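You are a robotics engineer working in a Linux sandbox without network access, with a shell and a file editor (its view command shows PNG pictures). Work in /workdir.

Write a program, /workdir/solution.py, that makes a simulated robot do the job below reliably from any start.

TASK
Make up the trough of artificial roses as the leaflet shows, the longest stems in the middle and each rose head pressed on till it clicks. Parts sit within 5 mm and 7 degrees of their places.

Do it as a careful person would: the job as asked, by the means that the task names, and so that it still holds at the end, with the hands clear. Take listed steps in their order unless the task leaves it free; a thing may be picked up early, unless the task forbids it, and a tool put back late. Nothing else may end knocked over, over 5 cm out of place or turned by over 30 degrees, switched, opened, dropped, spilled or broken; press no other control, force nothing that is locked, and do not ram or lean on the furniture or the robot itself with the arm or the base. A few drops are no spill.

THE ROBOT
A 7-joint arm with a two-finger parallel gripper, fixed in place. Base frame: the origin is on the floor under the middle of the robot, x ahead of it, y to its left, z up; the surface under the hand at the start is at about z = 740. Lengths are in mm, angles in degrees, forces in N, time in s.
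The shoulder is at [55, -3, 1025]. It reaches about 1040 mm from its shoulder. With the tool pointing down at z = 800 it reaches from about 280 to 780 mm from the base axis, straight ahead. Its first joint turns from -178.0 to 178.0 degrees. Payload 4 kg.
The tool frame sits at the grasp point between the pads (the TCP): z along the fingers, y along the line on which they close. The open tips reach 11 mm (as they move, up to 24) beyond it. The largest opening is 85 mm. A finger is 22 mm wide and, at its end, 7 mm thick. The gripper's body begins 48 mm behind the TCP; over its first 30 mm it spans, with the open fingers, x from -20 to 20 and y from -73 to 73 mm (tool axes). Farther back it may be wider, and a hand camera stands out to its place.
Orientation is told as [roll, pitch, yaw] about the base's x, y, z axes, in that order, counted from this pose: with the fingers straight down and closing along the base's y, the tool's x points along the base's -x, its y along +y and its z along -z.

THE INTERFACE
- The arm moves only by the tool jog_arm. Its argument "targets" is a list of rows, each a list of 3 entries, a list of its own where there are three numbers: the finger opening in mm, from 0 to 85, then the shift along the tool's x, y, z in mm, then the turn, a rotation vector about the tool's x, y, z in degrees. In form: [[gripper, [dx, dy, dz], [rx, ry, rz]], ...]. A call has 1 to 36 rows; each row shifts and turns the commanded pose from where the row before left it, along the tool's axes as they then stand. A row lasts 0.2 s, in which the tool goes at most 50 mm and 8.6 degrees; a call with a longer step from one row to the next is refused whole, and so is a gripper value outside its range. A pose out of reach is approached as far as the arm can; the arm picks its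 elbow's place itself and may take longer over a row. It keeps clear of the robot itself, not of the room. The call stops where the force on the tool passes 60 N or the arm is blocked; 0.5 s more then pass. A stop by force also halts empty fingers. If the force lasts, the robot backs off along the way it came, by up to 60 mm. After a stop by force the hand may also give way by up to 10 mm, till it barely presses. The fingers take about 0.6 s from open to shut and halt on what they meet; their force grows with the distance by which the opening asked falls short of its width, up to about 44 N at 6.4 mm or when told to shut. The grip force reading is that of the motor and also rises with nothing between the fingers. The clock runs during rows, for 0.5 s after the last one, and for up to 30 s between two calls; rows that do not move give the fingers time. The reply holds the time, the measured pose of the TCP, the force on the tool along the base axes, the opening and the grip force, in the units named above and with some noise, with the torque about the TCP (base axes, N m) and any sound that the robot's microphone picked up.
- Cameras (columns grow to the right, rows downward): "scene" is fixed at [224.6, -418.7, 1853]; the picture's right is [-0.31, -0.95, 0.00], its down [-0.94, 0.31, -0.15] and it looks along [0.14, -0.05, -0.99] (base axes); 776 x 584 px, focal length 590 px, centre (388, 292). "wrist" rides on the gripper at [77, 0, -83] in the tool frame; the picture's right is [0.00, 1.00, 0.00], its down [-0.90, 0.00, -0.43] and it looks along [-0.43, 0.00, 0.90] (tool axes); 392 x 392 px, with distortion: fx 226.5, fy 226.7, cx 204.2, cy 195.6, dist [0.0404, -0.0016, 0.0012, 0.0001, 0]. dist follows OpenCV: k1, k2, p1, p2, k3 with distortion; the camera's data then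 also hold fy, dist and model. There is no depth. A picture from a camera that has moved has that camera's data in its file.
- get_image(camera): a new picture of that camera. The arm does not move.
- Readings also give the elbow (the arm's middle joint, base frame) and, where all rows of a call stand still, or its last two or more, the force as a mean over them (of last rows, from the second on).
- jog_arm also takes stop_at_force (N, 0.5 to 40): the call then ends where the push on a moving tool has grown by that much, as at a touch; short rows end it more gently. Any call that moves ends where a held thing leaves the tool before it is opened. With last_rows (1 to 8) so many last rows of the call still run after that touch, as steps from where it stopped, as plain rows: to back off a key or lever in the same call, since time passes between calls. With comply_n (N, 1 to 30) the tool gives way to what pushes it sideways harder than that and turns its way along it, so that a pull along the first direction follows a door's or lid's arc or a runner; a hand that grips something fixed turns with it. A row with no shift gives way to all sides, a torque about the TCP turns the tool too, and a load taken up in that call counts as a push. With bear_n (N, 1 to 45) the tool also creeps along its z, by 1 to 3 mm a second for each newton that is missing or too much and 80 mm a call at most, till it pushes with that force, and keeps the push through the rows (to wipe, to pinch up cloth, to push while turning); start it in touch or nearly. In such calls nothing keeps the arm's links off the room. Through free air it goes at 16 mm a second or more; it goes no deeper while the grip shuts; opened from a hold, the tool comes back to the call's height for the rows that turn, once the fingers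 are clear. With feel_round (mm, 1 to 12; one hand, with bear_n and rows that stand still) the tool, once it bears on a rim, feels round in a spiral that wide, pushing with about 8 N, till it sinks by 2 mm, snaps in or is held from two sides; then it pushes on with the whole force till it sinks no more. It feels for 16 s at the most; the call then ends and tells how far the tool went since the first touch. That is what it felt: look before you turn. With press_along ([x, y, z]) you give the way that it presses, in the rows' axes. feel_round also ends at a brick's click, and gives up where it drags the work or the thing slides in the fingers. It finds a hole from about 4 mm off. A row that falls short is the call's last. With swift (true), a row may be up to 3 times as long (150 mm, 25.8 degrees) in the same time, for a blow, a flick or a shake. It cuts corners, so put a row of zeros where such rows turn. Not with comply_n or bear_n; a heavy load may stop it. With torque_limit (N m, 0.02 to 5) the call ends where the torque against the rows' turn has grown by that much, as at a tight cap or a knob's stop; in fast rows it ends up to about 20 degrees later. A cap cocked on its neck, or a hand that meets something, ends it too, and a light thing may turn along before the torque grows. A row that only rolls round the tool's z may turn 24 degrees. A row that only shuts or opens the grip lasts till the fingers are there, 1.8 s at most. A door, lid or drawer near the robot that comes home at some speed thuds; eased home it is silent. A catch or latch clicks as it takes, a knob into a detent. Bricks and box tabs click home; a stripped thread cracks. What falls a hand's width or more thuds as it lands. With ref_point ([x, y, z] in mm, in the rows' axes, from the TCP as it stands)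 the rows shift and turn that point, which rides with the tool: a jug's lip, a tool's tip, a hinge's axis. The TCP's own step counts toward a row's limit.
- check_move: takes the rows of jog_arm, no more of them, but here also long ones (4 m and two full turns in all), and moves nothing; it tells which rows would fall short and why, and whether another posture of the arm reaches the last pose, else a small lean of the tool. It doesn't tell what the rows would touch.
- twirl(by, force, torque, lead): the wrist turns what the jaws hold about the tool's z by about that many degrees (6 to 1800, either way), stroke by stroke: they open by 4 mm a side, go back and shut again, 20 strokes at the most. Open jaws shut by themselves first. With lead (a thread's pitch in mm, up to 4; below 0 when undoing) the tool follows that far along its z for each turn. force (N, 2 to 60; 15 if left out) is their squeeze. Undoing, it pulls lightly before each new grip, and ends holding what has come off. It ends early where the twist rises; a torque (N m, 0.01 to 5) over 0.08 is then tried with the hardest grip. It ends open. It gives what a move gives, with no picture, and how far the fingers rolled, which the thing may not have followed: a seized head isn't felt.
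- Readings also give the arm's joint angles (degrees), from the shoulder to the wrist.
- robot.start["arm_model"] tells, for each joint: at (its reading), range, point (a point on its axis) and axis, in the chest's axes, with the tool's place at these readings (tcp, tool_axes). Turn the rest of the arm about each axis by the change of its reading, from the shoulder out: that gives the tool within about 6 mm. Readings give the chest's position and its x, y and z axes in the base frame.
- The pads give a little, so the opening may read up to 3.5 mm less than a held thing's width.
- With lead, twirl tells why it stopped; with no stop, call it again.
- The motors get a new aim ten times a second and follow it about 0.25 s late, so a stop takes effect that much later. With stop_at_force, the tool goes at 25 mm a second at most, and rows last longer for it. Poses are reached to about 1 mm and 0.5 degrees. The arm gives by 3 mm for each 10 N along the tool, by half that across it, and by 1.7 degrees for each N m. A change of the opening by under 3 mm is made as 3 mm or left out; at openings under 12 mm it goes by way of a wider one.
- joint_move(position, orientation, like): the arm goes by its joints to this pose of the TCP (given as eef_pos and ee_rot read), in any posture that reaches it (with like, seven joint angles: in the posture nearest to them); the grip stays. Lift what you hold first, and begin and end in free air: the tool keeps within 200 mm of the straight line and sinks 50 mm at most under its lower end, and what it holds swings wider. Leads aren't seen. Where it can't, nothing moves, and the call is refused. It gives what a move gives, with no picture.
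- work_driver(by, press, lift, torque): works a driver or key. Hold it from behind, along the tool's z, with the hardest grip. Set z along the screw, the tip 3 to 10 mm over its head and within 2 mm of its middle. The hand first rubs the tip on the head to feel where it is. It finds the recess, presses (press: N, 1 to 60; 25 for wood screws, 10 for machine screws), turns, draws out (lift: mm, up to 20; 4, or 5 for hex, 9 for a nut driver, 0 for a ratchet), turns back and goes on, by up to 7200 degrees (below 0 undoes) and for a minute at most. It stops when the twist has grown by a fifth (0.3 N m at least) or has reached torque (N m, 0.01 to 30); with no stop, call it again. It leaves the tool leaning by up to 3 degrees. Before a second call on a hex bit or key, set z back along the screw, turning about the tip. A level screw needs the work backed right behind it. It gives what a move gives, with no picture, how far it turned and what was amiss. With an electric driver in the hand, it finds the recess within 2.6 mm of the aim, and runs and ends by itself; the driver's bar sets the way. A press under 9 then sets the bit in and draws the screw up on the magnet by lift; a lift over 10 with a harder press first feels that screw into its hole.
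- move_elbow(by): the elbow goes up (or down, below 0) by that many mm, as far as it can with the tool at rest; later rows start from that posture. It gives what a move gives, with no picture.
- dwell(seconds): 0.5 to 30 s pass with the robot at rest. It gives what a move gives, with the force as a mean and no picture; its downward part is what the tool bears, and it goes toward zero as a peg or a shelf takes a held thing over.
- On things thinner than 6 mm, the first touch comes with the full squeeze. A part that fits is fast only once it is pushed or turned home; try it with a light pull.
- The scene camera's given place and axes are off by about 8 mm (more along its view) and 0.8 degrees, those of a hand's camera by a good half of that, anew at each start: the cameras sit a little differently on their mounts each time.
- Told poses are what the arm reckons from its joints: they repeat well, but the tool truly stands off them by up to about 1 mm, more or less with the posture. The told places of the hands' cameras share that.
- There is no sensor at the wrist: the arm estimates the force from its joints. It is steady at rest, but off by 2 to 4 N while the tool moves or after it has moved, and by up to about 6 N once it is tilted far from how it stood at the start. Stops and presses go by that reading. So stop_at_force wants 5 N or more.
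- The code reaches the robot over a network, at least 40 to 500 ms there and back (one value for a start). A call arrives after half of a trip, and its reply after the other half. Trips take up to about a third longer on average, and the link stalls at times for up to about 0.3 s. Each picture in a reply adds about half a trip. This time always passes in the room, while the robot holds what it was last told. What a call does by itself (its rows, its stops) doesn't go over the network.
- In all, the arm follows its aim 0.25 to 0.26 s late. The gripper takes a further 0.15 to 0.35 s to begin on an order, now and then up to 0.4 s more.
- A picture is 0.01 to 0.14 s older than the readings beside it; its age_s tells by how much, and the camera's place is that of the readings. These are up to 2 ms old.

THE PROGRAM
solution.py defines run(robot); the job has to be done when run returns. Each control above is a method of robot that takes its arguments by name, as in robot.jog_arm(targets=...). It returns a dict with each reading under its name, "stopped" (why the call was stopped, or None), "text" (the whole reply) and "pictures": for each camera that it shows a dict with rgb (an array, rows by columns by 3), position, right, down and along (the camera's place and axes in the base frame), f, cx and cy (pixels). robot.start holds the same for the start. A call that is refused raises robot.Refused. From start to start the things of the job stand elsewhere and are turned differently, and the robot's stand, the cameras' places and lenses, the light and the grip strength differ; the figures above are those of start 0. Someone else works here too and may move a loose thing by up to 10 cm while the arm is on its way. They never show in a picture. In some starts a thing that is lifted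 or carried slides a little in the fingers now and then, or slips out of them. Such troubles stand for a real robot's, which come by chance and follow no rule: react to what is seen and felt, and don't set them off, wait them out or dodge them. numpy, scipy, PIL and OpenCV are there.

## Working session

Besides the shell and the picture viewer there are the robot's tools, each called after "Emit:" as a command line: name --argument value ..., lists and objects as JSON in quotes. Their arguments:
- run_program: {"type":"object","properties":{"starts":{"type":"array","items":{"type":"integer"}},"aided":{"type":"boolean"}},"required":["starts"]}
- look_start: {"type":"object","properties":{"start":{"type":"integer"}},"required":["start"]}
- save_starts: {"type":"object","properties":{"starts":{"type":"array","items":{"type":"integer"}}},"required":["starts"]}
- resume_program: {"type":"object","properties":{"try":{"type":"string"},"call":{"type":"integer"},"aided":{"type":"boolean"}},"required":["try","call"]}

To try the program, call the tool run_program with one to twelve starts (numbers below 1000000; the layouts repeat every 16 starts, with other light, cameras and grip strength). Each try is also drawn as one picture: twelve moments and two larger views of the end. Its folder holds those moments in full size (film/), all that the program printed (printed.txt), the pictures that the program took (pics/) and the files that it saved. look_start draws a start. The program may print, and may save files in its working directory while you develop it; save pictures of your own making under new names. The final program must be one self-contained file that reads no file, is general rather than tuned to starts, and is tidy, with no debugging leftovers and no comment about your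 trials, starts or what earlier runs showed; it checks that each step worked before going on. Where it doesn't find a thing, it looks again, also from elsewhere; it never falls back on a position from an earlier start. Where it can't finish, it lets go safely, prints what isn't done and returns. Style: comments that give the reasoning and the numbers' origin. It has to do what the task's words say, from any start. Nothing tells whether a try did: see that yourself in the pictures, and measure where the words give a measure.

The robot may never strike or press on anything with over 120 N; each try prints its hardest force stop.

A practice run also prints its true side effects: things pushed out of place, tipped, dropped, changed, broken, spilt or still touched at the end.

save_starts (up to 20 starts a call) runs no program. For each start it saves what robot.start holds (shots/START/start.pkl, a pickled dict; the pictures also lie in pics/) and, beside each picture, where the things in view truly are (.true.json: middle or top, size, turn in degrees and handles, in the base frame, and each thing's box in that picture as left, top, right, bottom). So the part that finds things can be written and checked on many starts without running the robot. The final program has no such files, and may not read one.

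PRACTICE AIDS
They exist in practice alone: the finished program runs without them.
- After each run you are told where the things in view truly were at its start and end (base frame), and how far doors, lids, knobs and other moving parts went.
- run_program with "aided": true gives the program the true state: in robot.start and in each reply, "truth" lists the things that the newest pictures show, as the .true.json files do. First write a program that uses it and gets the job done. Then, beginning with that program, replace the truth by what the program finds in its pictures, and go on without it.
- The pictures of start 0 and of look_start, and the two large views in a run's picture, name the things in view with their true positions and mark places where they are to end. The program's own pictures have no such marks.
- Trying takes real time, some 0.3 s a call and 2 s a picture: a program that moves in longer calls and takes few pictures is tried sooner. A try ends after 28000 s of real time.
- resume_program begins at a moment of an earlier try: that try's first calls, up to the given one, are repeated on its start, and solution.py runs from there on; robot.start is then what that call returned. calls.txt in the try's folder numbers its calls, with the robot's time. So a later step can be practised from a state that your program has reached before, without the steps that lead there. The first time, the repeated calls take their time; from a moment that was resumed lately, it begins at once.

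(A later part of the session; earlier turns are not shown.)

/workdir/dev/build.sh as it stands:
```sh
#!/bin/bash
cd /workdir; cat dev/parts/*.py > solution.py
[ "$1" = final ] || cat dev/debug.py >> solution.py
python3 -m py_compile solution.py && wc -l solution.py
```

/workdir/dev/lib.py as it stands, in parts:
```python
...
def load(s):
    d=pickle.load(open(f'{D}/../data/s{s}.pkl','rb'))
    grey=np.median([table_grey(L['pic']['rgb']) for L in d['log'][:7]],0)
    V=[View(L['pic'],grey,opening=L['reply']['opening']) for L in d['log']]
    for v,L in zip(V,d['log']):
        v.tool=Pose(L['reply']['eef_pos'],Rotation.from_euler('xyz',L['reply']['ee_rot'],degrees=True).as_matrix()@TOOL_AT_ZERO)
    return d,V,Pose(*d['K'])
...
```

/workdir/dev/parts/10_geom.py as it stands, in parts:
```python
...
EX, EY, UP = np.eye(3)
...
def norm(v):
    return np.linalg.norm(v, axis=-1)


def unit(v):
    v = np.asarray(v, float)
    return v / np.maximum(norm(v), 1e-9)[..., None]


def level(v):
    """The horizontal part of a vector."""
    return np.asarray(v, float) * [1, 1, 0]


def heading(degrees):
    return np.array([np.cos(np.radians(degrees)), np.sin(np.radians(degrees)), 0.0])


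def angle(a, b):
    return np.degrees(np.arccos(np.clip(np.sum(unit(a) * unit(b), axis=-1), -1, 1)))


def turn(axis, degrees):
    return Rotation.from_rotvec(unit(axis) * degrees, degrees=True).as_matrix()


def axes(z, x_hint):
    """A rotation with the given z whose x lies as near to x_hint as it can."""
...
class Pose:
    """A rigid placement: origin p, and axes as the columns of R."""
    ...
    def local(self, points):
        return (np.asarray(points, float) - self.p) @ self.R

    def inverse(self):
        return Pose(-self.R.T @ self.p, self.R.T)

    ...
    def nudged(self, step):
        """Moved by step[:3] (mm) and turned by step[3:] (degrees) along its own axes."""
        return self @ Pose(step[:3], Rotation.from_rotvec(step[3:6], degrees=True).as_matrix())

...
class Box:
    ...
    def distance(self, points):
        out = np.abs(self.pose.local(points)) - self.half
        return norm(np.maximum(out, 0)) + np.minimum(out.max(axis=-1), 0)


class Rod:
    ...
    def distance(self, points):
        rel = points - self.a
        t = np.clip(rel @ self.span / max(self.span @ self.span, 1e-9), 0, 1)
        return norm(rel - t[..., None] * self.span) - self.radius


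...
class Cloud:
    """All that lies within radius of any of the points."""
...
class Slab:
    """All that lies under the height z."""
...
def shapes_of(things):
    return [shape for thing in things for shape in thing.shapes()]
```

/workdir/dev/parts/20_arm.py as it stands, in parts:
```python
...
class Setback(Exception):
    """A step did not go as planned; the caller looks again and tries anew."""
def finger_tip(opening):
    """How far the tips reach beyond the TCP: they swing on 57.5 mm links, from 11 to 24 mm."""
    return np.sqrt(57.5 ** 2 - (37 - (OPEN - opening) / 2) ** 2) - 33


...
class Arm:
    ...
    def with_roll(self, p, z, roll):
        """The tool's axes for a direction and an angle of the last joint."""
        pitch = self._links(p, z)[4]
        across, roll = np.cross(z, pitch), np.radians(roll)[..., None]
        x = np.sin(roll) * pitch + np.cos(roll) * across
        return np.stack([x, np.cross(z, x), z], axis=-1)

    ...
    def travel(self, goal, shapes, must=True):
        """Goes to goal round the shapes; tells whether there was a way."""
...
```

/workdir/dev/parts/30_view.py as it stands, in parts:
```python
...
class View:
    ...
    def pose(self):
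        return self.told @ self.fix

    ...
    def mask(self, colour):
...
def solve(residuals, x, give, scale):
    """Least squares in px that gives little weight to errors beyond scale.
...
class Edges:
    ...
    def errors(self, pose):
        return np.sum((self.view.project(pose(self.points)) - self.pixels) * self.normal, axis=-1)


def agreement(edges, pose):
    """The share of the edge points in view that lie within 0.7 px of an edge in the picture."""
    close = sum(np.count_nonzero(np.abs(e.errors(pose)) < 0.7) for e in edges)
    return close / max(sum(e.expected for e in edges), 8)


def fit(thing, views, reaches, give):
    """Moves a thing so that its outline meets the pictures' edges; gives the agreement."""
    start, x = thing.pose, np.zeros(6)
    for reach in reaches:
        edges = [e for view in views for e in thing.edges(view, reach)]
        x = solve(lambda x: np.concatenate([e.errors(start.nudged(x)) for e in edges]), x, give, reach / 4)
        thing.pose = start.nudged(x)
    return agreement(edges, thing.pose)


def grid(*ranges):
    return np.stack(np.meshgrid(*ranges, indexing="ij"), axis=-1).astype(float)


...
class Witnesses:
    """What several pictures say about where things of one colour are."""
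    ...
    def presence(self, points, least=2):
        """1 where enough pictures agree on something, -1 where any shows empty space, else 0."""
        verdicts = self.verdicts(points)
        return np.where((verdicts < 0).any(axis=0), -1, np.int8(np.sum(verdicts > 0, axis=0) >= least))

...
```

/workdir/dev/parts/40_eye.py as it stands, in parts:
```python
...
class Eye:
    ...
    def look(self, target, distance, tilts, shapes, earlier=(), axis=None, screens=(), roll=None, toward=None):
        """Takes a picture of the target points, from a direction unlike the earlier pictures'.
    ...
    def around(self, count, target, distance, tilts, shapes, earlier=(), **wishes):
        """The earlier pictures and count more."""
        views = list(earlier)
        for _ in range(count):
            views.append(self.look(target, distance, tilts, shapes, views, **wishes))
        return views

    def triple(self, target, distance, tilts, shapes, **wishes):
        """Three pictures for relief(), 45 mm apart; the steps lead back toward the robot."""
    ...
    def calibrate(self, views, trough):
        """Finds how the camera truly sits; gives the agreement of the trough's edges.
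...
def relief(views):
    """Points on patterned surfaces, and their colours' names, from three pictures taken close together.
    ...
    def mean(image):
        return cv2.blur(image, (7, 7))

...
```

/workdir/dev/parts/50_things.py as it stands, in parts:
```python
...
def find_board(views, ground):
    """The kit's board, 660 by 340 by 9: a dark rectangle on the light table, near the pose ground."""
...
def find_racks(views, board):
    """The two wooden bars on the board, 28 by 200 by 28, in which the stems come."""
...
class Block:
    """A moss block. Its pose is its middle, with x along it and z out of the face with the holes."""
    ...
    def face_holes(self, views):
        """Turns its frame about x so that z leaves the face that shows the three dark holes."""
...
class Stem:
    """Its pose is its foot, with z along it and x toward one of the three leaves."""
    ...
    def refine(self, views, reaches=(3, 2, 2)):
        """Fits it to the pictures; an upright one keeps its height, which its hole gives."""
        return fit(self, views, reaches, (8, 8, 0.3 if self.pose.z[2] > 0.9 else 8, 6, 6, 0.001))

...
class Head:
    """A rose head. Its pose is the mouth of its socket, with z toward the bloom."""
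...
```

```bash
cd /workdir; cat dev/parts/50_things.py
```

```text
# ---------------------------------------------------------------------------------------------
# The kit's parts: their measures, and how they are found in pictures
# ---------------------------------------------------------------------------------------------
class Trough:
    """Its pose is the middle of the rim, with x along it and y away from the robot."""

    LENGTH, WIDTH, HEIGHT, DEPTH = 324, 70, 46, 38
    BAYS = (-76.5, 76.5)                        # the bays' middles; each is 150.3 by 51.7
    GIVE = (20, 20, 10, 0.001, 0.001, 5)        # it stands level

    def __init__(self, pose):
        self.pose, self.screens = pose, []

    def shapes(self):
        return [Box(self.pose.shifted(-self.HEIGHT / 2 * UP), (self.LENGTH, self.WIDTH, self.HEIGHT))]

    def edges(self, view, reach):
        """The rim is lighter in red than what lies beside it, inside and out."""
        outer = edge_points(rectangle(-162, 162, -35, 35, 0), 6)
        inner = edge_points(rectangle(-152.3, 152.3, -25.85, 25.85, 0), 6) * [[[1]], [[1]], [[-1]]]
        outline = np.concatenate([outer, inner], axis=1)
        points = self.pose(outline[0])
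        here, normal = view.normals(points, outline[1] @ self.pose.R.T, outline[2] @ self.pose.R.T)
        # A wall that shows as a narrow strip would blur into the edge above it.
        wall = np.sum((view.project(points - self.DEPTH * UP) - here) * normal, axis=-1)
        keep = ((wall < 0.3) | (wall > 5) | (reach > 4)) & ~hidden(points, view.pose.p, self.screens)
        return [Edges(view, self.pose, view.rgb[..., 0], outline[:, keep], reach, 0.02)]

    @classmethod
    def find(cls, view, rim):
        """The trough if the picture shows all of it, and the middle of what clay colour it shows."""
        count, labels, stats, _ = cv2.connectedComponentsWithStats(np.uint8(view.mask("clay")))
        glimpse = None
        for k in sorted(range(1, count), key=lambda k: -stats[k, cv2.CC_STAT_AREA])[:5]:
            points = view.on_level(np.argwhere(labels == k)[:, ::-1], rim - cls.HEIGHT / 4)
            if len(points) < 150 or norm(level(np.median(points, axis=0))) > 1000:
                continue
            middle, sides, yaw = cv2.minAreaRect(np.float32(points[:, :2]))
            if abs(max(sides) - cls.LENGTH) < 35 and -15 < min(sides) - cls.WIDTH < 45:
                x = heading(yaw + 90 * (sides[1] > sides[0]))
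                return cls(Pose((*middle, rim), axes(UP, x * np.sign(np.cross(x, (*middle, 0))[2])))), None
            if glimpse is None and min(sides) < 2 * cls.WIDTH:
                glimpse = np.array([*middle, rim])
        return None, glimpse


def find_board(views, ground):
    """The kit's board, 660 by 340 by 9: a dark rectangle on the light table, near the pose ground."""
    cells = ground(grid(np.arange(-600, 600, 4), np.arange(-400, 400, 4), [9]))[:, :, 0]
    looks = [view.at(np.where(view.unmasked() & ~grown(view.mask("any"), 1), view.rgb[..., 1], np.nan),
                     view.project(cells), np.nan) for view in views]
    light = np.ma.median(np.ma.masked_invalid(looks), axis=0).filled(0.55)
    _, cell, yaw = best_rectangle(np.clip(0.55 - light, -0.15, 0.15), (165, 85), 3, np.arange(-30, 31, 1.0))
    return Box(Pose(cells[cell] - 4.5 * UP, ground.R @ turn(UP, yaw)), (660, 340, 9))


def find_racks(views, board):
    """The two wooden bars on the board, 28 by 200 by 28, in which the stems come."""
    cells = board.pose(grid(np.arange(-340, 340, 2), np.arange(-180, 180, 2), [4.5 + 28]))[:, :, 0]
    verdicts = Witnesses(views, "wood").verdicts(cells)
    wood, racks = np.where((verdicts < 0).any(axis=0), -1, (verdicts > 0).mean(axis=0)), []
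    for _ in range(2):
        _, cell, _ = best_rectangle(wood, (15, 101), 5, [0])
        racks.append(Box(Pose(cells[cell] - 14 * UP, board.pose.R), (30, 202, 28)))
        wood[racks[-1].distance(cells) < 12] = -1
    return racks


class Block:
    """A moss block. Its pose is its middle, with x along it and z out of the face with the holes."""

    SIZE = np.array([149.0, 50.0, 50.0])
    HOLES, HOLE_DEPTH = (-51.0, 0.0, 51.0), 34
    GIVE = (20, 20, 20, 5, 5, 10)
    name = "moss block"

    def __init__(self, pose):
        self.pose, self.screens = pose, []

    def shapes(self):
        return [Box(self.pose, self.SIZE)]

    def balls(self):
        """Balls that cover it, in its own frame."""
        places = grid(np.linspace(-68.5, 68.5, 10), (-19, 0, 19), (-19, 0, 19)).reshape(-1, 3)
        return np.c_[places, np.full(len(places), 6)]

    def edges(self, view, reach):
        """From far off, its outline in the colour mask; from close by, its faces' rims."""
        eye, half, rows = self.pose.local(view.pose.p), self.SIZE / 2, []
        faces = np.vstack([np.eye(3), -np.eye(3)])
        upper, fine = faces[np.argmax(faces @ self.pose.R[2])], reach <= 3
        for near, far in itertools.product(faces, faces):
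            along = np.cross(near, far)
            if not along.any() or (eye - half * near) @ near <= 0:
                continue
            # Between two faces in view only the rim of the lit upper one shows well.
            if (eye - half * far) @ far > 0 and not (fine and np.array_equal(near, upper)):
                continue
            end = half @ np.abs(along) - 3
            points = half * (near + far) + np.linspace(-end, end, int(end / 2.5))[:, None] * along
            # A face that shows as a narrow strip would blur its two edges together.
            here, normal = view.normals(self.pose(points), self.pose.R @ along, self.pose.R @ far)
            side, face = (np.sum((view.project(self.pose(points - 2 * half * way)) - here) * normal, axis=-1)
                          for way in (near, far))
            rows += [[point, along, far] for point in points[((side < 0.3) | (side > 5)) & (face < -5) | (not fine)]]
        outline = np.moveaxis(np.reshape(rows, (-1, 3, 3)), 1, 0)
        outline = outline[:, ~hidden(self.pose(outline[0]), view.pose.p, self.screens)]
        image = view.greenness.clip(0) if fine else np.float32(view.mask("moss"))
        return [Edges(view, self.pose, image, outline, reach, 0.006)]

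    def face_holes(self, views):
        """Turns its frame about x so that z leaves the face that shows the three dark holes."""
        ring = np.array([11 * heading(a) for a in range(0, 360, 45)])
        mouths = np.array([(x, 0, 25) for x in self.HOLES])
        scores = []
        for quarter in range(4):
            pose, dark = self.pose.nudged((0, 0, 0, 90 * quarter, 0, 0)), []
            for view in views:
                if angle(view.pose.p - pose(mouths[1]), pose.z) < 62:
                    inside, beside = view.project(pose(mouths)), view.project(pose(mouths[:, None] + ring))
                    ratio = view.sample(view.rgb[..., 1], inside) / np.median(view.sample(view.rgb[..., 1], beside), axis=1)
                    dark += list(1 - ratio[view.shows(inside)])
            # A face that no picture shows has them if no other does, most likely the lowest.
            scores.append(np.median(dark) if len(dark) > 1 else 0.12 - 0.02 * pose.z[2])
        self.pose = self.pose.nudged((0, 0, 0, 90 * np.argmax(scores), 0, 0))
        return scores

    @classmethod
    def find(cls, views, ground, known):
        """The blocks near the pose ground that lie outside the known shapes."""
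        cells = ground(grid(np.arange(-640, 640, 4), np.arange(-400, 500, 4), [45]))[:, :, 0]
        moss, blocks = Witnesses(views, "moss").presence(cells) > 0, []
        for _ in range(4):
            for shape in known + [block.shapes()[0] for block in blocks]:
                moss &= shape.distance(cells) > 5
            score, cell, yaw = best_rectangle(moss, cls.SIZE[:2] / 4, 3, range(0, 180, 5))
            if score < 0.35:
                break
            block = cls(Pose(cells[cell] - 15 * UP, ground.R @ turn(UP, yaw)))
            block.screens = known
            moss &= block.shapes()[0].distance(cells) > 8
            fit(block, views, (12, 10, 8, 6, 4, 3), cls.GIVE)
            block.s = block.face_holes(views)
            block.q = fit(block, views, (3, 3, 2), cls.GIVE)
            if block.q > 0.4 and all(norm(block.pose.p - other.pose.p) > 40 for other in blocks):
                blocks.append(block)
        return blocks


class Stem:
    """Its pose is its foot, with z along it and x toward one of the three leaves."""

    NAMES = {125: "short stem", 155: "medium stem", 185: "long stem"}
    RADIUS, PIN = 3.5, 10                       # the pin on top is 10 long and 4.4 thick

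    def __init__(self, pose, length):
        self.pose, self.length, self.screens = pose, length, []
        self.name = self.NAMES[length]

    @property
    def top(self):
        return self.pose((0, 0, self.length))

    @staticmethod
    def rib(radius, spin):
        """A point on a leaf's middle rib: they leave the shaft 52 above the foot and end 23 out."""
        return radius * heading(spin) + (50 + 1.52 * radius) * UP

    def shapes(self):
        leaves = [Rod(self.pose(self.rib(8, a)), self.pose(self.rib(19, a)), 7) for a in (0, 120, 240)]
        return [Rod(self.pose((0, 0, self.RADIUS)), self.top - 2 * self.pose.z, self.RADIUS)] + leaves

    def balls(self):
        shaft = [(0, 0, z, self.RADIUS) for z in np.arange(self.RADIUS, self.length - 2, 7)]
        return np.array(shaft + [(*self.rib(r, a), 7) for r in (8, 13, 18) for a in (0, 120, 240)])

    def edges(self, view, reach):
        """Both sides of the bare shaft, and its two ends, where no other green lies behind them."""
        sight = unit(self.pose.local(view.pose.p) - self.length / 2 * UP)
        side = unit(np.cross(sight, UP))
        ahead = np.cross(side, sight)
        heights = np.r_[np.arange(5, 49, 4), np.arange(90, self.length - self.PIN - 1, 4)]
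        rows = [[z * UP + s * self.RADIUS * side, UP, s * side] for z in heights for s in (-1, 1)]
        rows += [[2.7 * (UP - ahead), side, -ahead], [(self.length - 2.4) * UP + 2 * ahead, side, ahead]] * 3
        outline = np.moveaxis(np.array(rows), 1, 0)
        points = self.pose(outline[0])
        here, normal = view.normals(points, outline[1] @ self.pose.R.T, outline[2] @ self.pose.R.T)
        bare = ~view.at(view.mask("green"), here + (reach + 2) * normal, True)
        bare &= ~hidden(points, view.pose.p, self.screens + self.shapes()[1:])
        return [Edges(view, self.pose, view.greenness, outline[:, bare], reach, 0.006)]

    @classmethod
    def along(cls, witnesses, line, hole_floor):
        """The stem that best explains the pictures along the z of the pose line, and its score in mm.

        The shaft counts by its length where it is seen, and against where it is not. The leaves
        tell which end is the foot. An upright stem has its foot hidden, at hole_floor(place).
        """
        heights, spins = np.arange(-240, 241, 2.0), np.arange(0, 120, 8)
        blade = np.array([cls.rib(r, 0) + w * half * EY for r, half in ((6, 6), (10, 9), (14, 9), (18, 6), (22, 1))
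                          for w in (-1, 0, 1)])
        blades = np.array([np.vstack([blade @ turn(UP, spin + a).T for a in (0, 120, 240)]) for spin in spins])
        places = line(heights[:, None] * UP)
        shaft = np.r_[0, np.cumsum(2 * witnesses.presence(places) - 0.2)]
        guesses = []
        for way, length in itertools.product((1, -1), cls.NAMES):
            scores = way * (shaft[np.clip(np.arange(len(heights)) + way * (length // 2), 0, len(heights))] - shaft[:-1])
            if abs(line.z[2]) > 0.9:
                scores -= 500 * ((way * line.z[2] < 0) | (np.abs(places[:, 2] - hole_floor(line.p)) > 2))
            guesses += [(scores[k], line.nudged((0, 0, heights[k], 90 - 90 * way, 0, 0)), length)
                        for k in np.argsort(-scores)[:12]]
        best = (None, -np.inf)
        for score, pose, length in guesses:
            if score > max(guess[0] for guess in guesses) - 40:
                leaves = 80 * witnesses.support(pose(blades)).mean(axis=1) - 40
                if score + leaves.max() > best[1]:
                    best = (cls(pose @ Pose(R=turn(UP, spins[leaves.argmax()])), length), score + leaves.max())
        return best

    def refine(self, views, reaches=(3, 2, 2)):
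        """Fits it to the pictures; an upright one keeps its height, which its hole gives."""
        return fit(self, views, reaches, (8, 8, 0.3 if self.pose.z[2] > 0.9 else 8, 6, 6, 0.001))

    @classmethod
    def find(cls, views, table, hole_floor, solids, known, rng):
        """The stems other than the known ones, and green points left over; solids are the other things."""
        witnesses, points = Witnesses(views, "stem"), []
        for view in views:
            rays = view.rays(np.argwhere(view.mask("stem"))[::2, ::-1])
            tried = (view.pose.p + rays[:, None] * np.arange(90, 750, 2.5)[:, None]).reshape(-1, 3)
            tried = tried[(tried[:, 2] > table - 5) & (tried[:, 2] < table + 240)]
            points.append(tried[witnesses.presence(tried) > 0])
        points = 2.0 * np.unique(np.rint(np.vstack(points) / 2), axis=0)
        points = points[distance(solids, points) > 5]
        stems, misses = list(known), 0
        while misses < 5:
            for stem in stems:
                witnesses.explain(stem.pose(stem.balls()[:, :3]), 1.3 * stem.balls()[:, 3])
            points = points[witnesses.presence(points, 3) > 0]
            if len(points) < 20:
                break
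            line = first = longest_line(points, rng)
            for reaches in ((5, 4, 3), (3, 2)):
                stem, score = cls.along(witnesses, line, hole_floor)
                stem.screens = solids + shapes_of(stems)
                stem.q = stem.refine(views, reaches); stem.s = score
                line = stem.pose.nudged((0, 0, stem.length / 2, 0, 0, 0))
            if score > 0.45 * stem.length and stem.q > 0.55:
                stems.append(stem)
            else:
                misses += 1
                points = points[Rod(first((0, 0, -90)), first((0, 0, 90)), 3).distance(points) > 0]
        return stems[len(known):], points


def longest_line(points, rng):
    """A pose whose z runs through the points for as long as can be, with its origin amid them."""
    best = (0, Pose(points[0]))
    sample = points[rng.permutation(len(points))[:2500]]
    for a in sample[rng.integers(len(sample), size=60)]:
        near = sample[norm(sample - a) < 190] - a
        ends = near[norm(near) > 45]
        if len(ends) == 0:
            continue
        ways = unit(ends[rng.integers(len(ends), size=40)])
        along = ways @ near.T
        on_line = np.sum(near ** 2, axis=1) - along ** 2 < 3 ** 2
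        filled = np.zeros((len(ways), 80), bool)
        filled[np.nonzero(on_line)[0], np.int32(along[on_line] / 5 + 40)] = True
        # The best unbroken stretch: a gap takes twice its length off.
        total = np.cumsum(np.where(filled, 1, -2), axis=1)
        stretch = (total - np.minimum.accumulate(total, axis=1)).max(axis=1)
        k = stretch.argmax()
        if stretch[k] > best[0]:
            best = (stretch[k], Pose(a + np.median(along[k, on_line[k]]) * ways[k], axes(ways[k], UP)))
    return best[1]


class Head:
    """A rose head. Its pose is the mouth of its socket, with z toward the bloom."""

    HEIGHT, WIDTH = 44, 44
    SOCKET = 11                                 # how much of a stem it takes in
    PEG = 16                                    # how high over the board it comes, on a peg 14 thick

    def __init__(self, pose, colour):
        self.pose, self.colour, self.screens = pose, colour, []
        self.name = f"{colour} rose head"

    def shapes(self):
        return [Drum(self.pose, 15, self.HEIGHT, self.WIDTH / 2 + 0.5), Drum(self.pose, 0, 15, 7)]

    def balls(self):
        bloom = [(*(14 * heading(a) + z * UP), 8.5) for a in range(0, 360, 30) for z in (24, 36)]
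        return np.array(bloom + [(0, 0, 6, 6.5), (0, 0, 16, 9), (0, 0, 35, 9)])

    def edges(self, view, reach):
        """The sides of the green calyx and of the peg under it: both have less blue than the board."""
        sight = unit(self.pose.local(view.pose.p))
        side = unit(np.cross(sight, UP))
        # The bloom hides what lies above the line that grazes it, 21 out and 24 up.
        highest = min(10, 22 - 21 * sight[2] / max(norm(level(sight)), 0.01))
        rows = [[z * UP + s * (7 if z < 0 else 6 + 0.06 * z) * side, UP, s * side]
                for z in np.arange(-14, highest, 2) for s in (-1, 1) if z != 0]
        outline = np.moveaxis(np.reshape(rows, (-1, 3, 3)), 1, 0)
        points = self.pose(outline[0])
        here, normal = view.normals(points, outline[1] @ self.pose.R.T, outline[2] @ self.pose.R.T)
        bare = ~view.at(view.mask("any"), here + (reach + 3) * normal, True)
        bare &= ~hidden(points, view.pose.p, self.screens)
        return [Edges(view, self.pose, view.rgb[..., 1] - view.rgb[..., 2], outline[:, bare], reach, 0.006)]

    @classmethod
    def find(cls, points, colours, board_top):
        """Heads among relief points that nothing else explains: lumps of their size that stand alone."""
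        heads, left = [], np.ones(len(points), bool)
        cells = np.unique(np.rint(points / 4), axis=0, return_index=True)[1]
        while left[cells].any():
            spots = points[cells[left[cells]]]
            crowd = cKDTree(spots).query_ball_point(spots, 26, return_length=True)
            if crowd.max() < 45:
                break
            middle = spots[crowd.argmax()]
            for _ in range(4):
                lump = spots[norm(spots - middle) < 34]
                middle = np.r_[cv2.minEnclosingCircle(np.float32(lump[:, :2]))[0], np.median(lump[:, 2])]
            apart = norm(level(points - middle))
            inside = (apart < 20) & (np.abs(points[:, 2] - middle[2]) < 25)
            left &= (apart > 34) & (norm(points - spots[crowd.argmax()]) > 5)
            if inside.sum() > 20 and np.count_nonzero(np.abs(apart[cells] - 40) < 6) < 0.25 * len(lump):
                colour = next((c for c in ("pink", "yellow") if np.mean(colours[inside] == c) > 0.3), "white")
                heads.append(cls(Pose((*middle[:2], board_top + cls.PEG)), colour))
                heads[-1].s = np.percentile(points[inside, 2], 80); heads[-1].q = crowd.max()
        return heads
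```

View /workdir/start0/pics/000_scene.png

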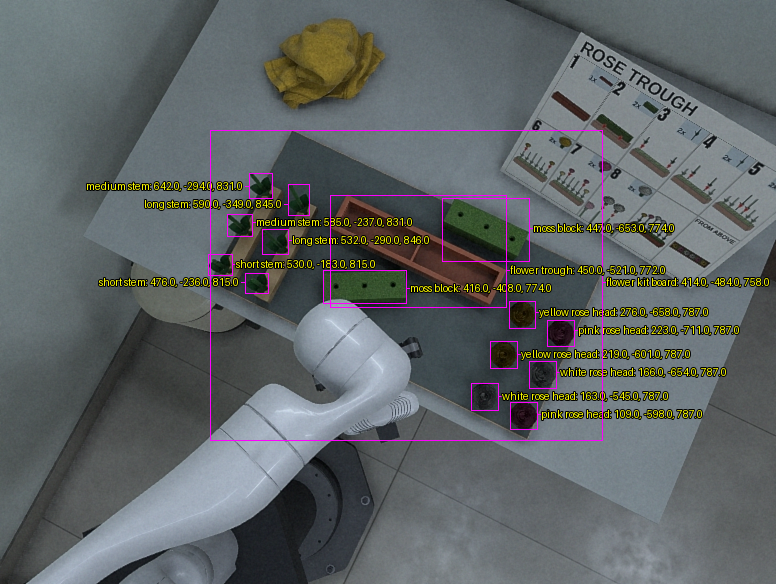

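```bash
cd /workdir; cat /tmp/m.py; cat /tmp/tab.py; cat dev/mont.py; python3 /tmp/tab.py 0 3 4; ls runs
```

```text
import sys,time; sys.path.insert(0,'/workdir/dev')
from lib import *
class A: pass
for s in (3,4,5,9,13):
    d,V=loadrun(f'010_start{s}'); V=V[len(V)-21:]; hi=[V[i] for i in (0,1,4,7)]; sv=[V[i] for i in (4,7,10,11,12,13,14)]; cal=V[:10]
    tr,g=Trough.find(cal[0],795); e=Eye(None,A()); a=e.calibrate(cal,tr); K=Pose(level(tr.pose.p)+740*UP,tr.pose.R)
    for v in V: v.fix=e.fix; v.balance(e.grey)
    board=find_board(hi,K); racks=find_racks(hi+sv,board); B=Block.find(hi,K,tr.shapes())
    sol=shapes_of([tr]+B)+racks
    S,_=Stem.find(sv,740,lambda p:753,sol,[],np.random.default_rng(0))
    R=[relief(V[i:i+3]) for i in (1,4,7)]; P=np.vstack([r[0] for r in R]); C=np.concatenate([r[1] for r in R])
    k=(P[:,2]>740+28)&(P[:,2]<740+125)&(C!='green')&(norm(P-K.p)<700); P,C=P[k],C[k]; k=distance(sol+shapes_of(S),P)>14
    t=time.time(); H=Head.find(P[k],C[k],749); print(s,compare(H,truths(d,'head')),round(time.time()-t,1))
    for h in H:
        h.screens=shapes_of([o for o in H if o is not h])+sol
        h.q=fit(h,V[18:21],(7,5,3,2),(8,8,.001,.001,.001,.001))
    print('    ',compare(H,truths(d,'head')))
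import json,pickle,numpy as np,sys
for i in map(int,sys.argv[1:]):
    th=json.load(open(f'shots/{i}/pics/000_scene.true.json'))['things']
    th2=json.load(open(f'shots/{i}/pics/000_wrist.true.json'))['things']
    th+= [t for t in th2 if not any(t['centre']==u['centre'] for u in th)]
    d=pickle.load(open(f'shots/{i}/start.pkl','rb'))
    hs=[t for t in th if 'head' in t['name']]
    yaw=hs[0]['yaw']
    a=np.radians(yaw); z0=hs[0]['foot_top_z'][0]-25
    R=np.array([[np.cos(a),np.sin(a)],[-np.sin(a),np.cos(a)]])
    c=np.mean([t['centre'][:2] for t in hs],0)-R.T@[257.5,-106.5]
    print('---',i,'trough',c.round(),yaw,z0,'eef',d['eef_pos'],'robot',(R@(-c)).round(),'cam',d['pictures']['scene']['position'].round(), len(th),len(hs))
    for t in th:
        if 'trough' in t['name'] or 'board' in t['name']: continue
        if 'head' in t['name'] and t['tilt']<3: continue
        if 'stem' in t['name'] and t['tilt']<10: continue
        p=R@(np.array(t['centre'][:2])-c)
        print('   %-12s'%t['name'],p.round(),t['centre'][2]-z0,'yaw',(t['yaw']-yaw+180)%360-180,'tilt',t['tilt'])
import sys,cv2,numpy as np
def mont(files,out='/tmp/a.png',cols=2,scale=2.0,gain=1.0):
    ims=[]
    for f in files:
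        im=cv2.imread(f) if isinstance(f,str) else f
        im=cv2.resize(im,None,fx=scale,fy=scale,interpolation=cv2.INTER_CUBIC if scale>=1 else cv2.INTER_AREA)
        im=np.clip(im*gain,0,255).astype(np.uint8)
        if isinstance(f,str): cv2.putText(im,f.split('/')[-1],(4,14),0,0.5,(0,255,255),1)
        ims.append(im)
    h=max(i.shape[0] for i in ims);w=max(i.shape[1] for i in ims)
    rows=(len(ims)+cols-1)//cols
    M=np.zeros((rows*h,cols*w,3),np.uint8)
    for k,i in enumerate(ims): M[k//cols*h:k//cols*h+i.shape[0],k%cols*w:k%cols*w+i.shape[1]]=i
    cv2.imwrite(out,M)
if __name__=='__main__':
    mont(sys.argv[4:],cols=int(sys.argv[1]),scale=float(sys.argv[2]),gain=float(sys.argv[3]))
--- 0 trough [ 450. -521.] -135.0 740.0 eef [269.1, -379.7, 1019.8] robot [ -50. -687.] cam [ 225. -419. 1853.] 16 6
   moss block   [ -56. -104.] 34.0 yaw 28.0 tilt 0
   moss block   [95. 91.] 34.0 yaw 0.0 tilt 0
--- 3 trough [ 485. -485.] -135.0 740.0 eef [500.5, -210.8, 1049.5] robot [  -0. -686.] cam [ 113. -496. 1837.] 16 6
   moss block   [ -46. -144.] 34.0 yaw 116.0 tilt 0
   moss block   [95. 91.] 34.0 yaw 0.0 tilt 0
   short stem   [-381. -189.] 16.0 yaw -137.0 tilt 81
   short stem   [-164. -156.] 25.0 yaw -37.0 tilt 81
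--- 4 trough [ 485. -415.] -135.0 740.0 eef [108.2, -447.0, 1041.5] robot [  50. -636.] cam [ 282. -120. 1816.] 14 6
   moss block   [  40. -126.] 34.0 yaw 91.0 tilt 0
   moss block   [-46. 173.] 30.0 yaw -124.0 tilt 4
   long stem    [-293.   83.] 18.0 yaw 19.0 tilt 101
   medium stem  [-295.   19.] 27.0 yaw 121.0 tilt 90
   short stem   [-196. -188.] 24.0 yaw 157.0 tilt 78
002_start13
004_start0
005_start0
006_start1
007_start12
007_start4
008_start10
008_start13
008_start21
008_start27
008_start7
008_start8
009_start8
010_start11
010_start12
010_start13
010_start14
010_start3
010_start4
010_start5
010_start9
011_start14
012_start0
```

```bash
cd /workdir; python3 - <<'E'
import re
p='dev/parts/30_view.py'; s=open(p).read()
old=s[s.index('def fit(thing'):s.index('def grid(')]
new='''def fit(thing, views, reaches, give, pivot=None):
    """Moves a thing so that its outline meets the pictures' edges; gives the agreement.

    give is along and about the axes of the pose pivot, which is the thing's own if left out.
    """
    pivot = pivot or thing.pose
    rest, x = pivot.inverse() @ thing.pose, np.zeros(6)
    for reach in reaches:
        edges = [e for view in views for e in thing.edges(view, reach)]
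        x = solve(lambda x: np.concatenate([e.errors(pivot.nudged(x) @ rest) for e in edges]), x, give, reach / 4)
        thing.pose = pivot.nudged(x) @ rest
    return agreement(edges, thing.pose)


'''
s=s.replace(old,new); open(p,'w').write(s)

p='dev/parts/50_things.py'; s=open(p).read()
s=s.replace('''            block.s = block.face_holes(views)
            block.q = fit(block, views, (3, 3, 2), cls.GIVE)
            if block.q > 0.4 and all(''','''            block.face_holes(views)
            if fit(block, views, (3, 3, 2), cls.GIVE) > 0.4 and all(''')
s=s.replace('''90 * np.argmax(scores), 0, 0))
        return scores
''','''90 * np.argmax(scores), 0, 0))
''')
old=s[s.index('    @classmethod\n    def find(cls, views, table, hole_floor'):s.index('        stems, misses = list(known), 0')]
new='''    @staticmethod
    def traces(witnesses, table, solids):
        """Points outside the solids at which the pictures agree on a stem's green."""
        points = []
        for view in witnesses.views:
            rays = view.rays(np.argwhere(view.mask("stem"))[::2, ::-1])
            tried = (view.pose.p + rays[:, None] * np.arange(90, 750, 2.5)[:, None]).reshape(-1, 3)
            tried = tried[(tried[:, 2] > table - 5) & (tried[:, 2] < table + 240)]
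            points.append(tried[witnesses.presence(tried) > 0])
        points = 2.0 * np.unique(np.rint(np.vstack(points) / 2), axis=0)
        return points[distance(solids, points) > 5]

    @classmethod
    def find(cls, views, table, hole_floor, solids, known, rng):
        """The stems other than the known ones, and green points left over; solids are the other things."""
        witnesses = Witnesses(views, "stem")
        points = cls.traces(witnesses, table, solids)
'''
s=s.replace(old,new)
s=s.replace('''                stem.q = stem.refine(views, reaches); stem.s = score
''','''                agreed = stem.refine(views, reaches)
''').replace('stem.q > 0.55','agreed > 0.55')
s=s.replace('''                heads[-1].s = np.percentile(points[inside, 2], 80); heads[-1].q = crowd.max()
''','')
open(p,'w').write(s)
E
python3 - <<'E'
import sys,time; sys.path.insert(0,'/workdir/dev')
from lib import *
class A: pass
import matplotlib
E
cat runs/010_start3/calls.txt | head -20; ls runs/010_start3; python3 -c "
import pickle
d=pickle.load(open('/workdir/runs/010_start3/log.pkl','rb'))
print(d['start']['truth'][0]); print(d['start']['truth'][3]);print(d['start']['truth'][-1]); print(d['log'][3]['reply'].keys()); print(d['log'][3]['reply']['text'])
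"
```

```text
1 1.2 s jog_arm
2 2.7 s jog_arm
3 3.0 s get_image
4 5.0 s jog_arm
5 5.2 s get_image
6 11.0 s jog_arm
7 11.2 s get_image
8 12.4 s jog_arm
9 12.6 s get_image
10 14.1 s jog_arm
11 14.3 s get_image
12 17.0 s jog_arm
13 17.3 s get_image
14 18.5 s jog_arm
15 18.7 s get_image
16 20.1 s jog_arm
17 20.4 s get_image
18 22.6 s jog_arm
19 22.9 s get_image
20 24.1 s jog_arm
calls.txt
film
film.png
log.pkl
pics
printed.txt
solution.py
{'name': 'moss block', 'centre': [416.0, -351.0, 774.0], 'size': [149.0, 50.0, 50.0], 'yaw': -19.0, 'tilt': 0, 'foot_top_z': [749.0, 799.0]}
{'name': 'medium stem', 'centre': [621.0, -202.0, 831.0], 'size': [39.0, 37.0, 155.0], 'yaw': -135.0, 'tilt': 2, 'foot_top_z': [752.0, 909.0]}
{'name': 'flower trough', 'centre': [486.0, -486.0, 772.0], 'size': [324.0, 70.0, 46.0], 'yaw': -135.0, 'tilt': 0, 'foot_top_z': [749.0, 795.0]}
dict_keys(['stopped', 'text', 'clock', 'eef_pos', 'ee_rot', 'force', 'wrist_torque', 'opening', 'grip_force', 'joint angles', 'elbow', "joints allow a turn about the tool's z of", 'chest position', 'chest axes', 'truth'])
clock: 12.4
eef_pos: [193.3, -571.2, 1108.1]
ee_rot: [20.1, 15.6, -174.5]
force: [1.7, -0.1, 0.8]
wrist_torque: [0.17, 0.36, -0.21]
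opening: 85.2
grip_force: 0.0
joint angles: [-79.9, 22.5, 7.6, 72.2, -19.9, 66.3, 94.0]
elbow: [83.1, -160.3, 1413.0]
joints allow a turn about the tool's z of: [290.0, -90.0]
chest position: [0.1, 0.0, 1024.8]
chest axes: [[1.0, 0.0, 0.0], [0.0, 1.0, 0.0], [0.0, 0.0, 1.0]]Traceback (most recent call last):
  File "<stdin>", line 4, in <module>
ModuleNotFoundError: No module named 'matplotlib'
```

```bash
cd /workdir; python3 - <<'E'
p='dev/parts/50_things.py'; s=open(p).read()
s=s.replace('''class Trough:
''','''def grip_at(point, spin, lean, beyond=0.0):
    """The tool's pose in a thing's frame, with the point between the fingers, beyond the TCP.

    The tool leans from the thing's z toward the side spin, and has the camera on that side.
    """
    side, cos, sin = heading(spin), np.cos(np.radians(lean)), np.sin(np.radians(lean))
    R = axes(-cos * UP - sin * side, cos * side - sin * UP)
    return Pose(point - beyond * R[:, 2], R)


class Trough:
''',1)
s=s.replace('''    GIVE = (20, 20, 10, 0.001, 0.001, 5)        # it stands level
''','''    GIVE = (20, 20, 10, 0.001, 0.001, 5)        # it stands level
    name = "trough"
''')
s=s.replace('''    @classmethod
    def find(cls, view, rim):''','''    def refine(self, views):
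        return fit(self, views, (9, 6, 4, 3, 2), (10, 10, 0.3, 0.001, 0.001, 3))

    @classmethod
    def find(cls, view, rim):''')
# block
s=s.replace('''    name = "moss block"
''','''    WIDTH, OPENINGS = 50, (72, 60)              # between the pads, and on the way there
    LOOK = (250, (20, 35))                      # the distance and tilts from which it shows best
    name = "moss block"
''')
s=s.replace('''    def face_holes(self, views):''','''    def landmarks(self):
        return self.pose([(x, 0, 25) for x in self.HOLES])

    def refine(self, views):
        return fit(self, views, (8, 6, 4, 3, 3, 2), self.GIVE)

    def grips(self):
        """Grips and their costs. The tips reach 17 down its sides; in a bay it stands 12 proud."""
        return [(grip_at((x, 0, 29), spin, 0), 0.5 * abs(x)) for x in (0, -15, 15, -30, 30) for spin in (0, 180)]

    def face_holes(self, views):''')
# stem
s=s.replace('''    RADIUS, PIN = 3.5, 10                       # the pin on top is 10 long and 4.4 thick
''','''    RADIUS, PIN = 3.5, 10                       # the pin on top is 10 long and 4.4 thick
    WIDTH, OPENINGS = 7, (34, 22)
    LOOK = (270, (35, 48, 60))
''')
s=s.replace('''    def refine(self, views, reaches=(3, 2, 2)):''','''    def landmarks(self):
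        return self.pose([(0, 0, z) for z in (40, 100, self.length - 5)])

    def grips(self):
        """Grips on the bare shaft over the leaves, and their costs."""
        if self.pose.z[2] > 0.9:
            # A slight lean lets the camera see the foot past the leaves.
            return [(grip_at((0, 0, self.length - 14), spin, lean), abs(lean - 15))
                    for spin in range(0, 360, 15) for lean in (0, 15, 30)]
        # A lying stem is met halfway: the tool leans as much now as it will when the stem stands.
        upper = np.degrees(np.arctan2(*self.pose.R[2, 1::-1]))
        return [(grip_at((0, 0, height), upper + roll, lean, finger_tip(self.WIDTH) - depth),
                 0.6 * abs(lean - 45) + 0.5 * abs(roll) + 4 * (13 - depth))
                for height in np.arange(self.length - 18, 95, -11) for roll in (0, -14, 14, -28, 28)
                for lean in (32, 45, 58, 70) for depth in (13, 9, 5)]

    def refine(self, views, reaches=(4, 3, 2, 2)):''')
# head
s=s.replace('''    HEIGHT, WIDTH = 44, 44
''','''    HEIGHT, WIDTH, OPENINGS = 44, 44, (62, 54)
    LOOK = (230, (56, 64))
''')
s=s.replace('''    @classmethod
    def find(cls, points, colours, board_top):''','''    def landmarks(self):
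        return self.pose([(0, 0, z) for z in (-12, -4, 4)])

    def refine(self, views):
        return fit(self, views, (8, 6, 4, 3, 2), (8, 8, 0.001, 0.001, 0.001, 0.001))

    def grips(self):
        """Grips and their costs. The lean lets the camera see the calyx under the bloom."""
        return [(grip_at((0, 0, 32), spin, lean, 5), abs(lean - 25)) for spin in range(0, 360, 15) for lean in (18, 25)]

    @classmethod
    def find(cls, points, colours, board_top):''')
open(p,'w').write(s)
E
cat > dev/parts/55_scene.py <<'E'


# ---------------------------------------------------------------------------------------------
# What stands where
# ---------------------------------------------------------------------------------------------
TABLE = 740.0                                   # the first guess; the trough's rim then tells
# The leaflet's picture, along the trough: the stem in each hole, and the head on that stem.
STEMS = ("short stem", "medium stem", "long stem", "long stem", "medium stem", "short stem")
HEADS = tuple(f"{colour} rose head" for colour in ("yellow", "pink", "white", "white", "pink", "yellow"))
KIT = (Block.name,) * 2 + STEMS + HEADS


class Scene:
    """The model of the table, and the looks that keep it true."""

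    def __init__(self, arm, eye):
        self.arm, self.eye = arm, eye
        self.table, self.trough = TABLE, None
        self.fixed, self.clutter, self.berth = [], [], []
        self.loose = []                         # parts that still lie about
        self.blocks, self.stems, self.heads = {}, {}, {}    # parts in their places, by bay or hole

    @property
    def placed(self):
        return [*self.blocks.values(), *self.stems.values(), *self.heads.values()]

    def shapes(self, *without):
        things = [thing for thing in [self.trough] + self.loose + self.placed if thing not in without]
        return self.fixed + self.clutter + shapes_of(things)

    def roomy(self):
        """The shapes for long moves: these also stay above all low things, seen or not."""
        return self.shapes() + self.berth + [Slab(self.floor)]

    @property
    def floor(self):
        return self.table + 60

    def missing(self, kind):
        """The names of the kit's parts of a kind that are neither loose nor placed."""
        names = [name for name in KIT if kind in name]
        for thing in self.loose + self.placed:
            if thing.name in names:
                names.remove(thing.name)
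        return names

    def hole(self, number):
        """The mouth of a hole in the moss, counted along the trough."""
        block = self.blocks[number // 3]
        return sorted(block.landmarks(), key=lambda mouth: mouth @ self.trough.pose.x)[number % 3]

    def hole_floor(self, place):
        """The height of a standing stem's foot: in the moss, or else in a rack."""
        return self.table + (33 if np.all(np.abs(self.trough.pose.local(place)[:2]) < (162, 35)) else 13)

    # ---- single things
    def measure(self, thing, views, screens=(), least=0.5):
        """Fits a thing to the pictures. What stands in the trough moves with it."""
        before, thing.screens = thing.pose, self.shapes(thing) + list(screens)
        agreed = thing.refine(views)
        if agreed < least:
            thing.pose = before
            raise Setback(f"the {thing.name} is not where it was")
        if thing is self.trough:
            self._carry_along(before)
        return agreed

    def _carry_along(self, before):
        for thing in self.placed:
            thing.pose = self.trough.pose @ before.inverse() @ thing.pose

    def inspect(self, thing, count=2):
        """Measures a thing from close by, and gives the pictures."""
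        wishes = dict(screens=self.shapes(thing), axis=None if isinstance(thing, Block) else thing.pose.z)
        views = self.eye.around(count, thing.landmarks(), *thing.LOOK, self.roomy(), **wishes)
        self.measure(thing, views)
        return views

    # ---- the whole table
    def withdraw(self):
        """Takes the hand up and back, clear of everything."""
        arm = self.arm
        out = unit(level(arm.aim.p - arm.shoulder))
        for radius, height in itertools.product((480, 420, 540), (370, 410)):
            p = level(arm.shoulder) + radius * out + (self.table + height) * UP
            goal = Pose(p, arm.with_roll(p, -UP, np.clip(arm.roll(arm.aim.p, arm.aim.R), -140, 140)))
            if arm.travel(goal, self.shapes() + self.berth if self.trough else [Slab(arm.aim.p[2] - 40)], must=False):
                return
        raise Setback("there is no way up")

    def _find_trough(self, high):
        """Looks over the table, ahead first and then farther to either side."""
        out = unit(level((self.trough.pose.p if self.trough else self.arm.aim.p) - self.arm.shoulder))
        for swing in (0, -40, 40, -80, 80, -20, 20, -120, 120):
            way = turn(UP, swing) @ out
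            aim = level(self.arm.shoulder) + 580 * way + self.table * UP
            for _ in range(3):
                view = self.eye.look(aim, 520, (10, 20), high, toward=UP - 0.25 * way, roll=0 if swing else None)
                trough, aim = Trough.find(view, self.table + 55)
                if trough:
                    return trough, view
                if aim is None:
                    break
        raise Setback("the trough is not to be seen")

    def survey(self):
        """Finds everything anew, except the parts that are in their places."""
        self.withdraw()
        high = [Slab(self.table + 300)]         # nothing on the table is taller, the leaflet included
        trough, first = self._find_trough(high)
        ground = Pose(level(trough.pose.p) + self.table * UP, trough.pose.R)
        # Right, middle and left, with the hand turned three ways for the calibration.
        triples = [self.eye.triple(ground((u, v, 0)), 500, (12, 22), high, toward=ground.R @ (0, -0.3, 1), roll=roll)
                   for u, v, roll in ((240, 90, 90), (0, 40, 0), (-240, 20, -90))]
        views = [first] + sum(triples, [])
        if self.trough is None:
            if self.eye.calibrate(views, trough) < 0.6:
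                raise Setback("the camera could not be calibrated")
            self.trough, self.table = trough, trough.pose.p[2] - 55
        else:
            before, self.trough.pose = self.trough.pose, trough.pose
            self._carry_along(before)
            self.loose = []
            self.measure(self.trough, views)
        ground = Pose(level(self.trough.pose.p) + self.table * UP, self.trough.pose.R)
        views = [first] + [triple[0] for triple in triples]
        board = find_board(views, ground)
        points, colours = map(np.concatenate, zip(*map(relief, triples)))
        self.fixed = [Slab(self.table), board]
        self._find_clutter(points[colours != "green"], board)
        low = [Slab(self.table + 205)] + self.berth + shapes_of(self.placed)
        self._find_blocks(views, ground, low)
        views += self._find_stems(views, ground, low)
        self.fixed += find_racks(views, board)
        self._find_heads(points, colours, ground, low)

    def _find_clutter(self, points, board):
        """Whatever stands up beside the board; the parts on it are known more exactly."""
        points = points[(points[:, 2] > self.table + 15) & (points[:, 2] < self.table + 300)]
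        points = points[board.distance(level(points) + board.pose.p[2] * UP) > 12]
        points = 6.0 * np.unique(np.rint(points / 6), axis=0)
        points = points[cKDTree(points).query_ball_point(points, 16, return_length=True) > 5]

        def columns(tops):
            return np.vstack([level(tops[tops[:, 2] > z]) + z * UP for z in np.arange(self.table, self.table + 300, 8)])

        # The pictures don't show all of a tall thing, so long moves take it for 300 high.
        tall = level(points[points[:, 2] > self.table + 120]) + (self.table + 300) * UP
        self.clutter = [Cloud(np.vstack([points, columns(points)]), 4)]
        self.berth = [Cloud(columns(np.vstack([points, tall])), 20)]

    def _find_blocks(self, views, ground, low):
        views, known = list(views), shapes_of([self.trough] + self.placed)
        for u in (-150, 150, 0, None):
            if not self.missing("block"):
                return
            self.loose = Block.find(views, ground, known)
            if self.missing("block") and u is not None:
                views.append(self.eye.look(ground((u, 0, 0)), 450, (15, 30), low, views))

    def _find_stems(self, overview, ground, low):
        """Stems are thin, so they get pictures from closer by and from the side; gives those."""
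        others, views = list(self.loose), []
        solids, known = shapes_of([self.trough, *others, *self.blocks.values()]), list(self.stems.values())
        traces = Stem.traces(Witnesses(overview, "stem"), self.table, solids + shapes_of(self.placed))
        for count in (4, 2, 2, 2):
            if not self.missing("stem"):
                break
            aim = np.percentile(traces, (3, 97), axis=0).mean(axis=0) if len(traces) > 20 else ground.p
            views = self.eye.around(count, aim, 380, (30, 42), low, views)
            found, traces = Stem.find(overview[2:] + views, self.table, self.hole_floor, solids, known, self.arm.rng)
            self.loose = others + found
        return views

    def _find_heads(self, points, colours, ground, low):
        """The overview tells roughly where the heads are; closer pictures show each of them."""
        others, known, found = list(self.loose), self.shapes()[2:], []

        def lumps(points, colours):
            keep = (np.abs(points[:, 2] - self.table - 75) < 50) & (colours != "green") & (norm(points - ground.p) < 700)
            keep[keep] = distance(known, points[keep]) > 14
            return Head.find(points[keep], colours[keep], self.table + 9)

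        rough = [head.pose.p for head in lumps(points, colours)] or [ground.p]
        for roll in (90, 0, -90):
            if not self.missing("head"):
                break
            aim = np.percentile(rough, (0, 100), axis=0).mean(axis=0)
            for head in lumps(*relief(self.eye.triple(aim, 340, (0, 12), low, roll=roll))):
                if all(norm(head.pose.p - other.pose.p) > 35 for other in found):
                    found.append(head)
            self.loose = others + found
E
cat > dev/parts/60_job.py <<'E'


class Job:
    def __init__(self, robot):
        self.arm = Arm(robot)
        self.eye = Eye(robot, self.arm)
        self.scene = Scene(self.arm, self.eye)


def run(robot):
    job = Job(robot)
    job.scene.survey()
    for kind in ("block", "stem", "head"):
        thing = next(t for t in job.scene.loose if kind in t.name)
        job.scene.inspect(thing)
E
cat > dev/debug.py <<'E'


# ---- development hooks
import pickle, time, traceback, os
LOG = []; NOTES = []; _snap = Eye.snap; _run = run; TRUTH = {}; CALLS = [0]; JOB = []
def note(*a):
    NOTES.append(f"[{CALLS[0]}|p{len(LOG) - 1}] " + " ".join(str(x) for x in a))
class Counted:
    def __init__(self, robot):
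        self.robot, self.start, self.Refused = robot, robot.start, robot.Refused
    def __getattr__(self, name):
        def call(**kw):
            reply = getattr(self.robot, name)(**kw); CALLS[0] += 1
            TRUTH['now'] = reply.get('truth')
            if name == 'get_image': TRUTH['pic'] = reply
            elif reply['stopped'] or 'heard' in reply['text'] or name != 'jog_arm':
                note(name, reply['stopped'], np.round(reply['force']), reply['eef_pos'], reply['opening'], [l for l in reply['text'].splitlines() if l.startswith('heard')])
            return reply
        return call
def snap(self):
    view = _snap(self); reply = TRUTH['pic']
    LOG.append(dict(pic=reply["pictures"]["wrist"], reply={k: v for k, v in self.arm.reply.items() if k != 'pictures'},
                    truth=reply.get('truth'), fix=(self.fix.p, self.fix.R), grey=self.grey))
    view.n = len(LOG) - 1
    return view
Eye.snap = snap
def centre_of(th):
    return th.pose((0, 0, th.length / 2 if isinstance(th, Stem) else 22 if isinstance(th, Head) else -23 if isinstance(th, Trough) else 0))
def versus(th, truth=None):
    T = [t for t in truth or TRUTH.get('pic', {}).get('truth') or [] if th.name.split()[-1] in t['name']]
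    if not T: return f"{th.name} {centre_of(th).round(1)} t{angle(th.pose.z, UP):.1f}"
    t = min(T, key=lambda t: norm(centre_of(th) - t['centre']))
    return f"{th.name}{'' if th.name in t['name'] else '!!' + t['name']} err{(centre_of(th) - t['centre']).round(1)} t{angle(th.pose.z, UP):.1f}/{t['tilt']}"
def state(things):
    return [(type(t).__name__, t.pose.p, t.pose.R, getattr(t, 'length', getattr(t, 'colour', None))) for t in things]
FITS = []
_measure = Scene.measure
def measure(self, thing, views, *a, **k):
    before = thing.pose
    FITS.append(dict(views=[v.n for v in views], before=state([thing]), scene=state([self.trough] + self.loose + self.placed)))
    try:
        q = _measure(self, thing, views, *a, **k)
    except Setback:
        note('measure FAILED', len(FITS) - 1, [v.n for v in views], versus(thing)); raise
    FITS[-1]['after'] = state([thing])
    note('measure', len(FITS) - 1, [v.n for v in views], versus(thing), f'q{q:.2f} moved {norm(thing.pose.p - before.p):.1f}')
    return q
Scene.measure = measure
_survey = Scene.survey
def survey(self):
    _survey(self)
    truth = {(t['name'], *t['centre']): t for l in LOG[-25:] for t in l['truth'] or []}
    note('survey table', round(self.table, 1), 'missing', self.missing(''), *['\n    ' + versus(t, list(truth.values())) for t in [self.trough] + self.loose])
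    FITS.append(dict(survey=state([self.trough] + self.loose + self.placed), clutter=self.clutter[0].points, fixed=[(b.pose.p, b.pose.R, b.half) for b in self.fixed[1:]]))
Scene.survey = survey
def run(robot):
    t = time.process_time(); w = time.time()
    try:
        _run(Counted(robot))
    except Exception:
        print(traceback.format_exc()[-900:])
    pickle.dump(dict(log=LOG, start=robot.start, fits=FITS), open('log.pkl', 'wb'))
    open('notes.txt', 'w').write('\n'.join(NOTES) + '\n')
    print('pics', len(LOG), 'calls', CALLS[0], 'cpu', round(time.process_time() - t), 'wall', round(time.time() - w), 'clock', LOG and LOG[-1]['reply']['clock'])
E
dev/build.sh
```

```text
1528 solution.py
```

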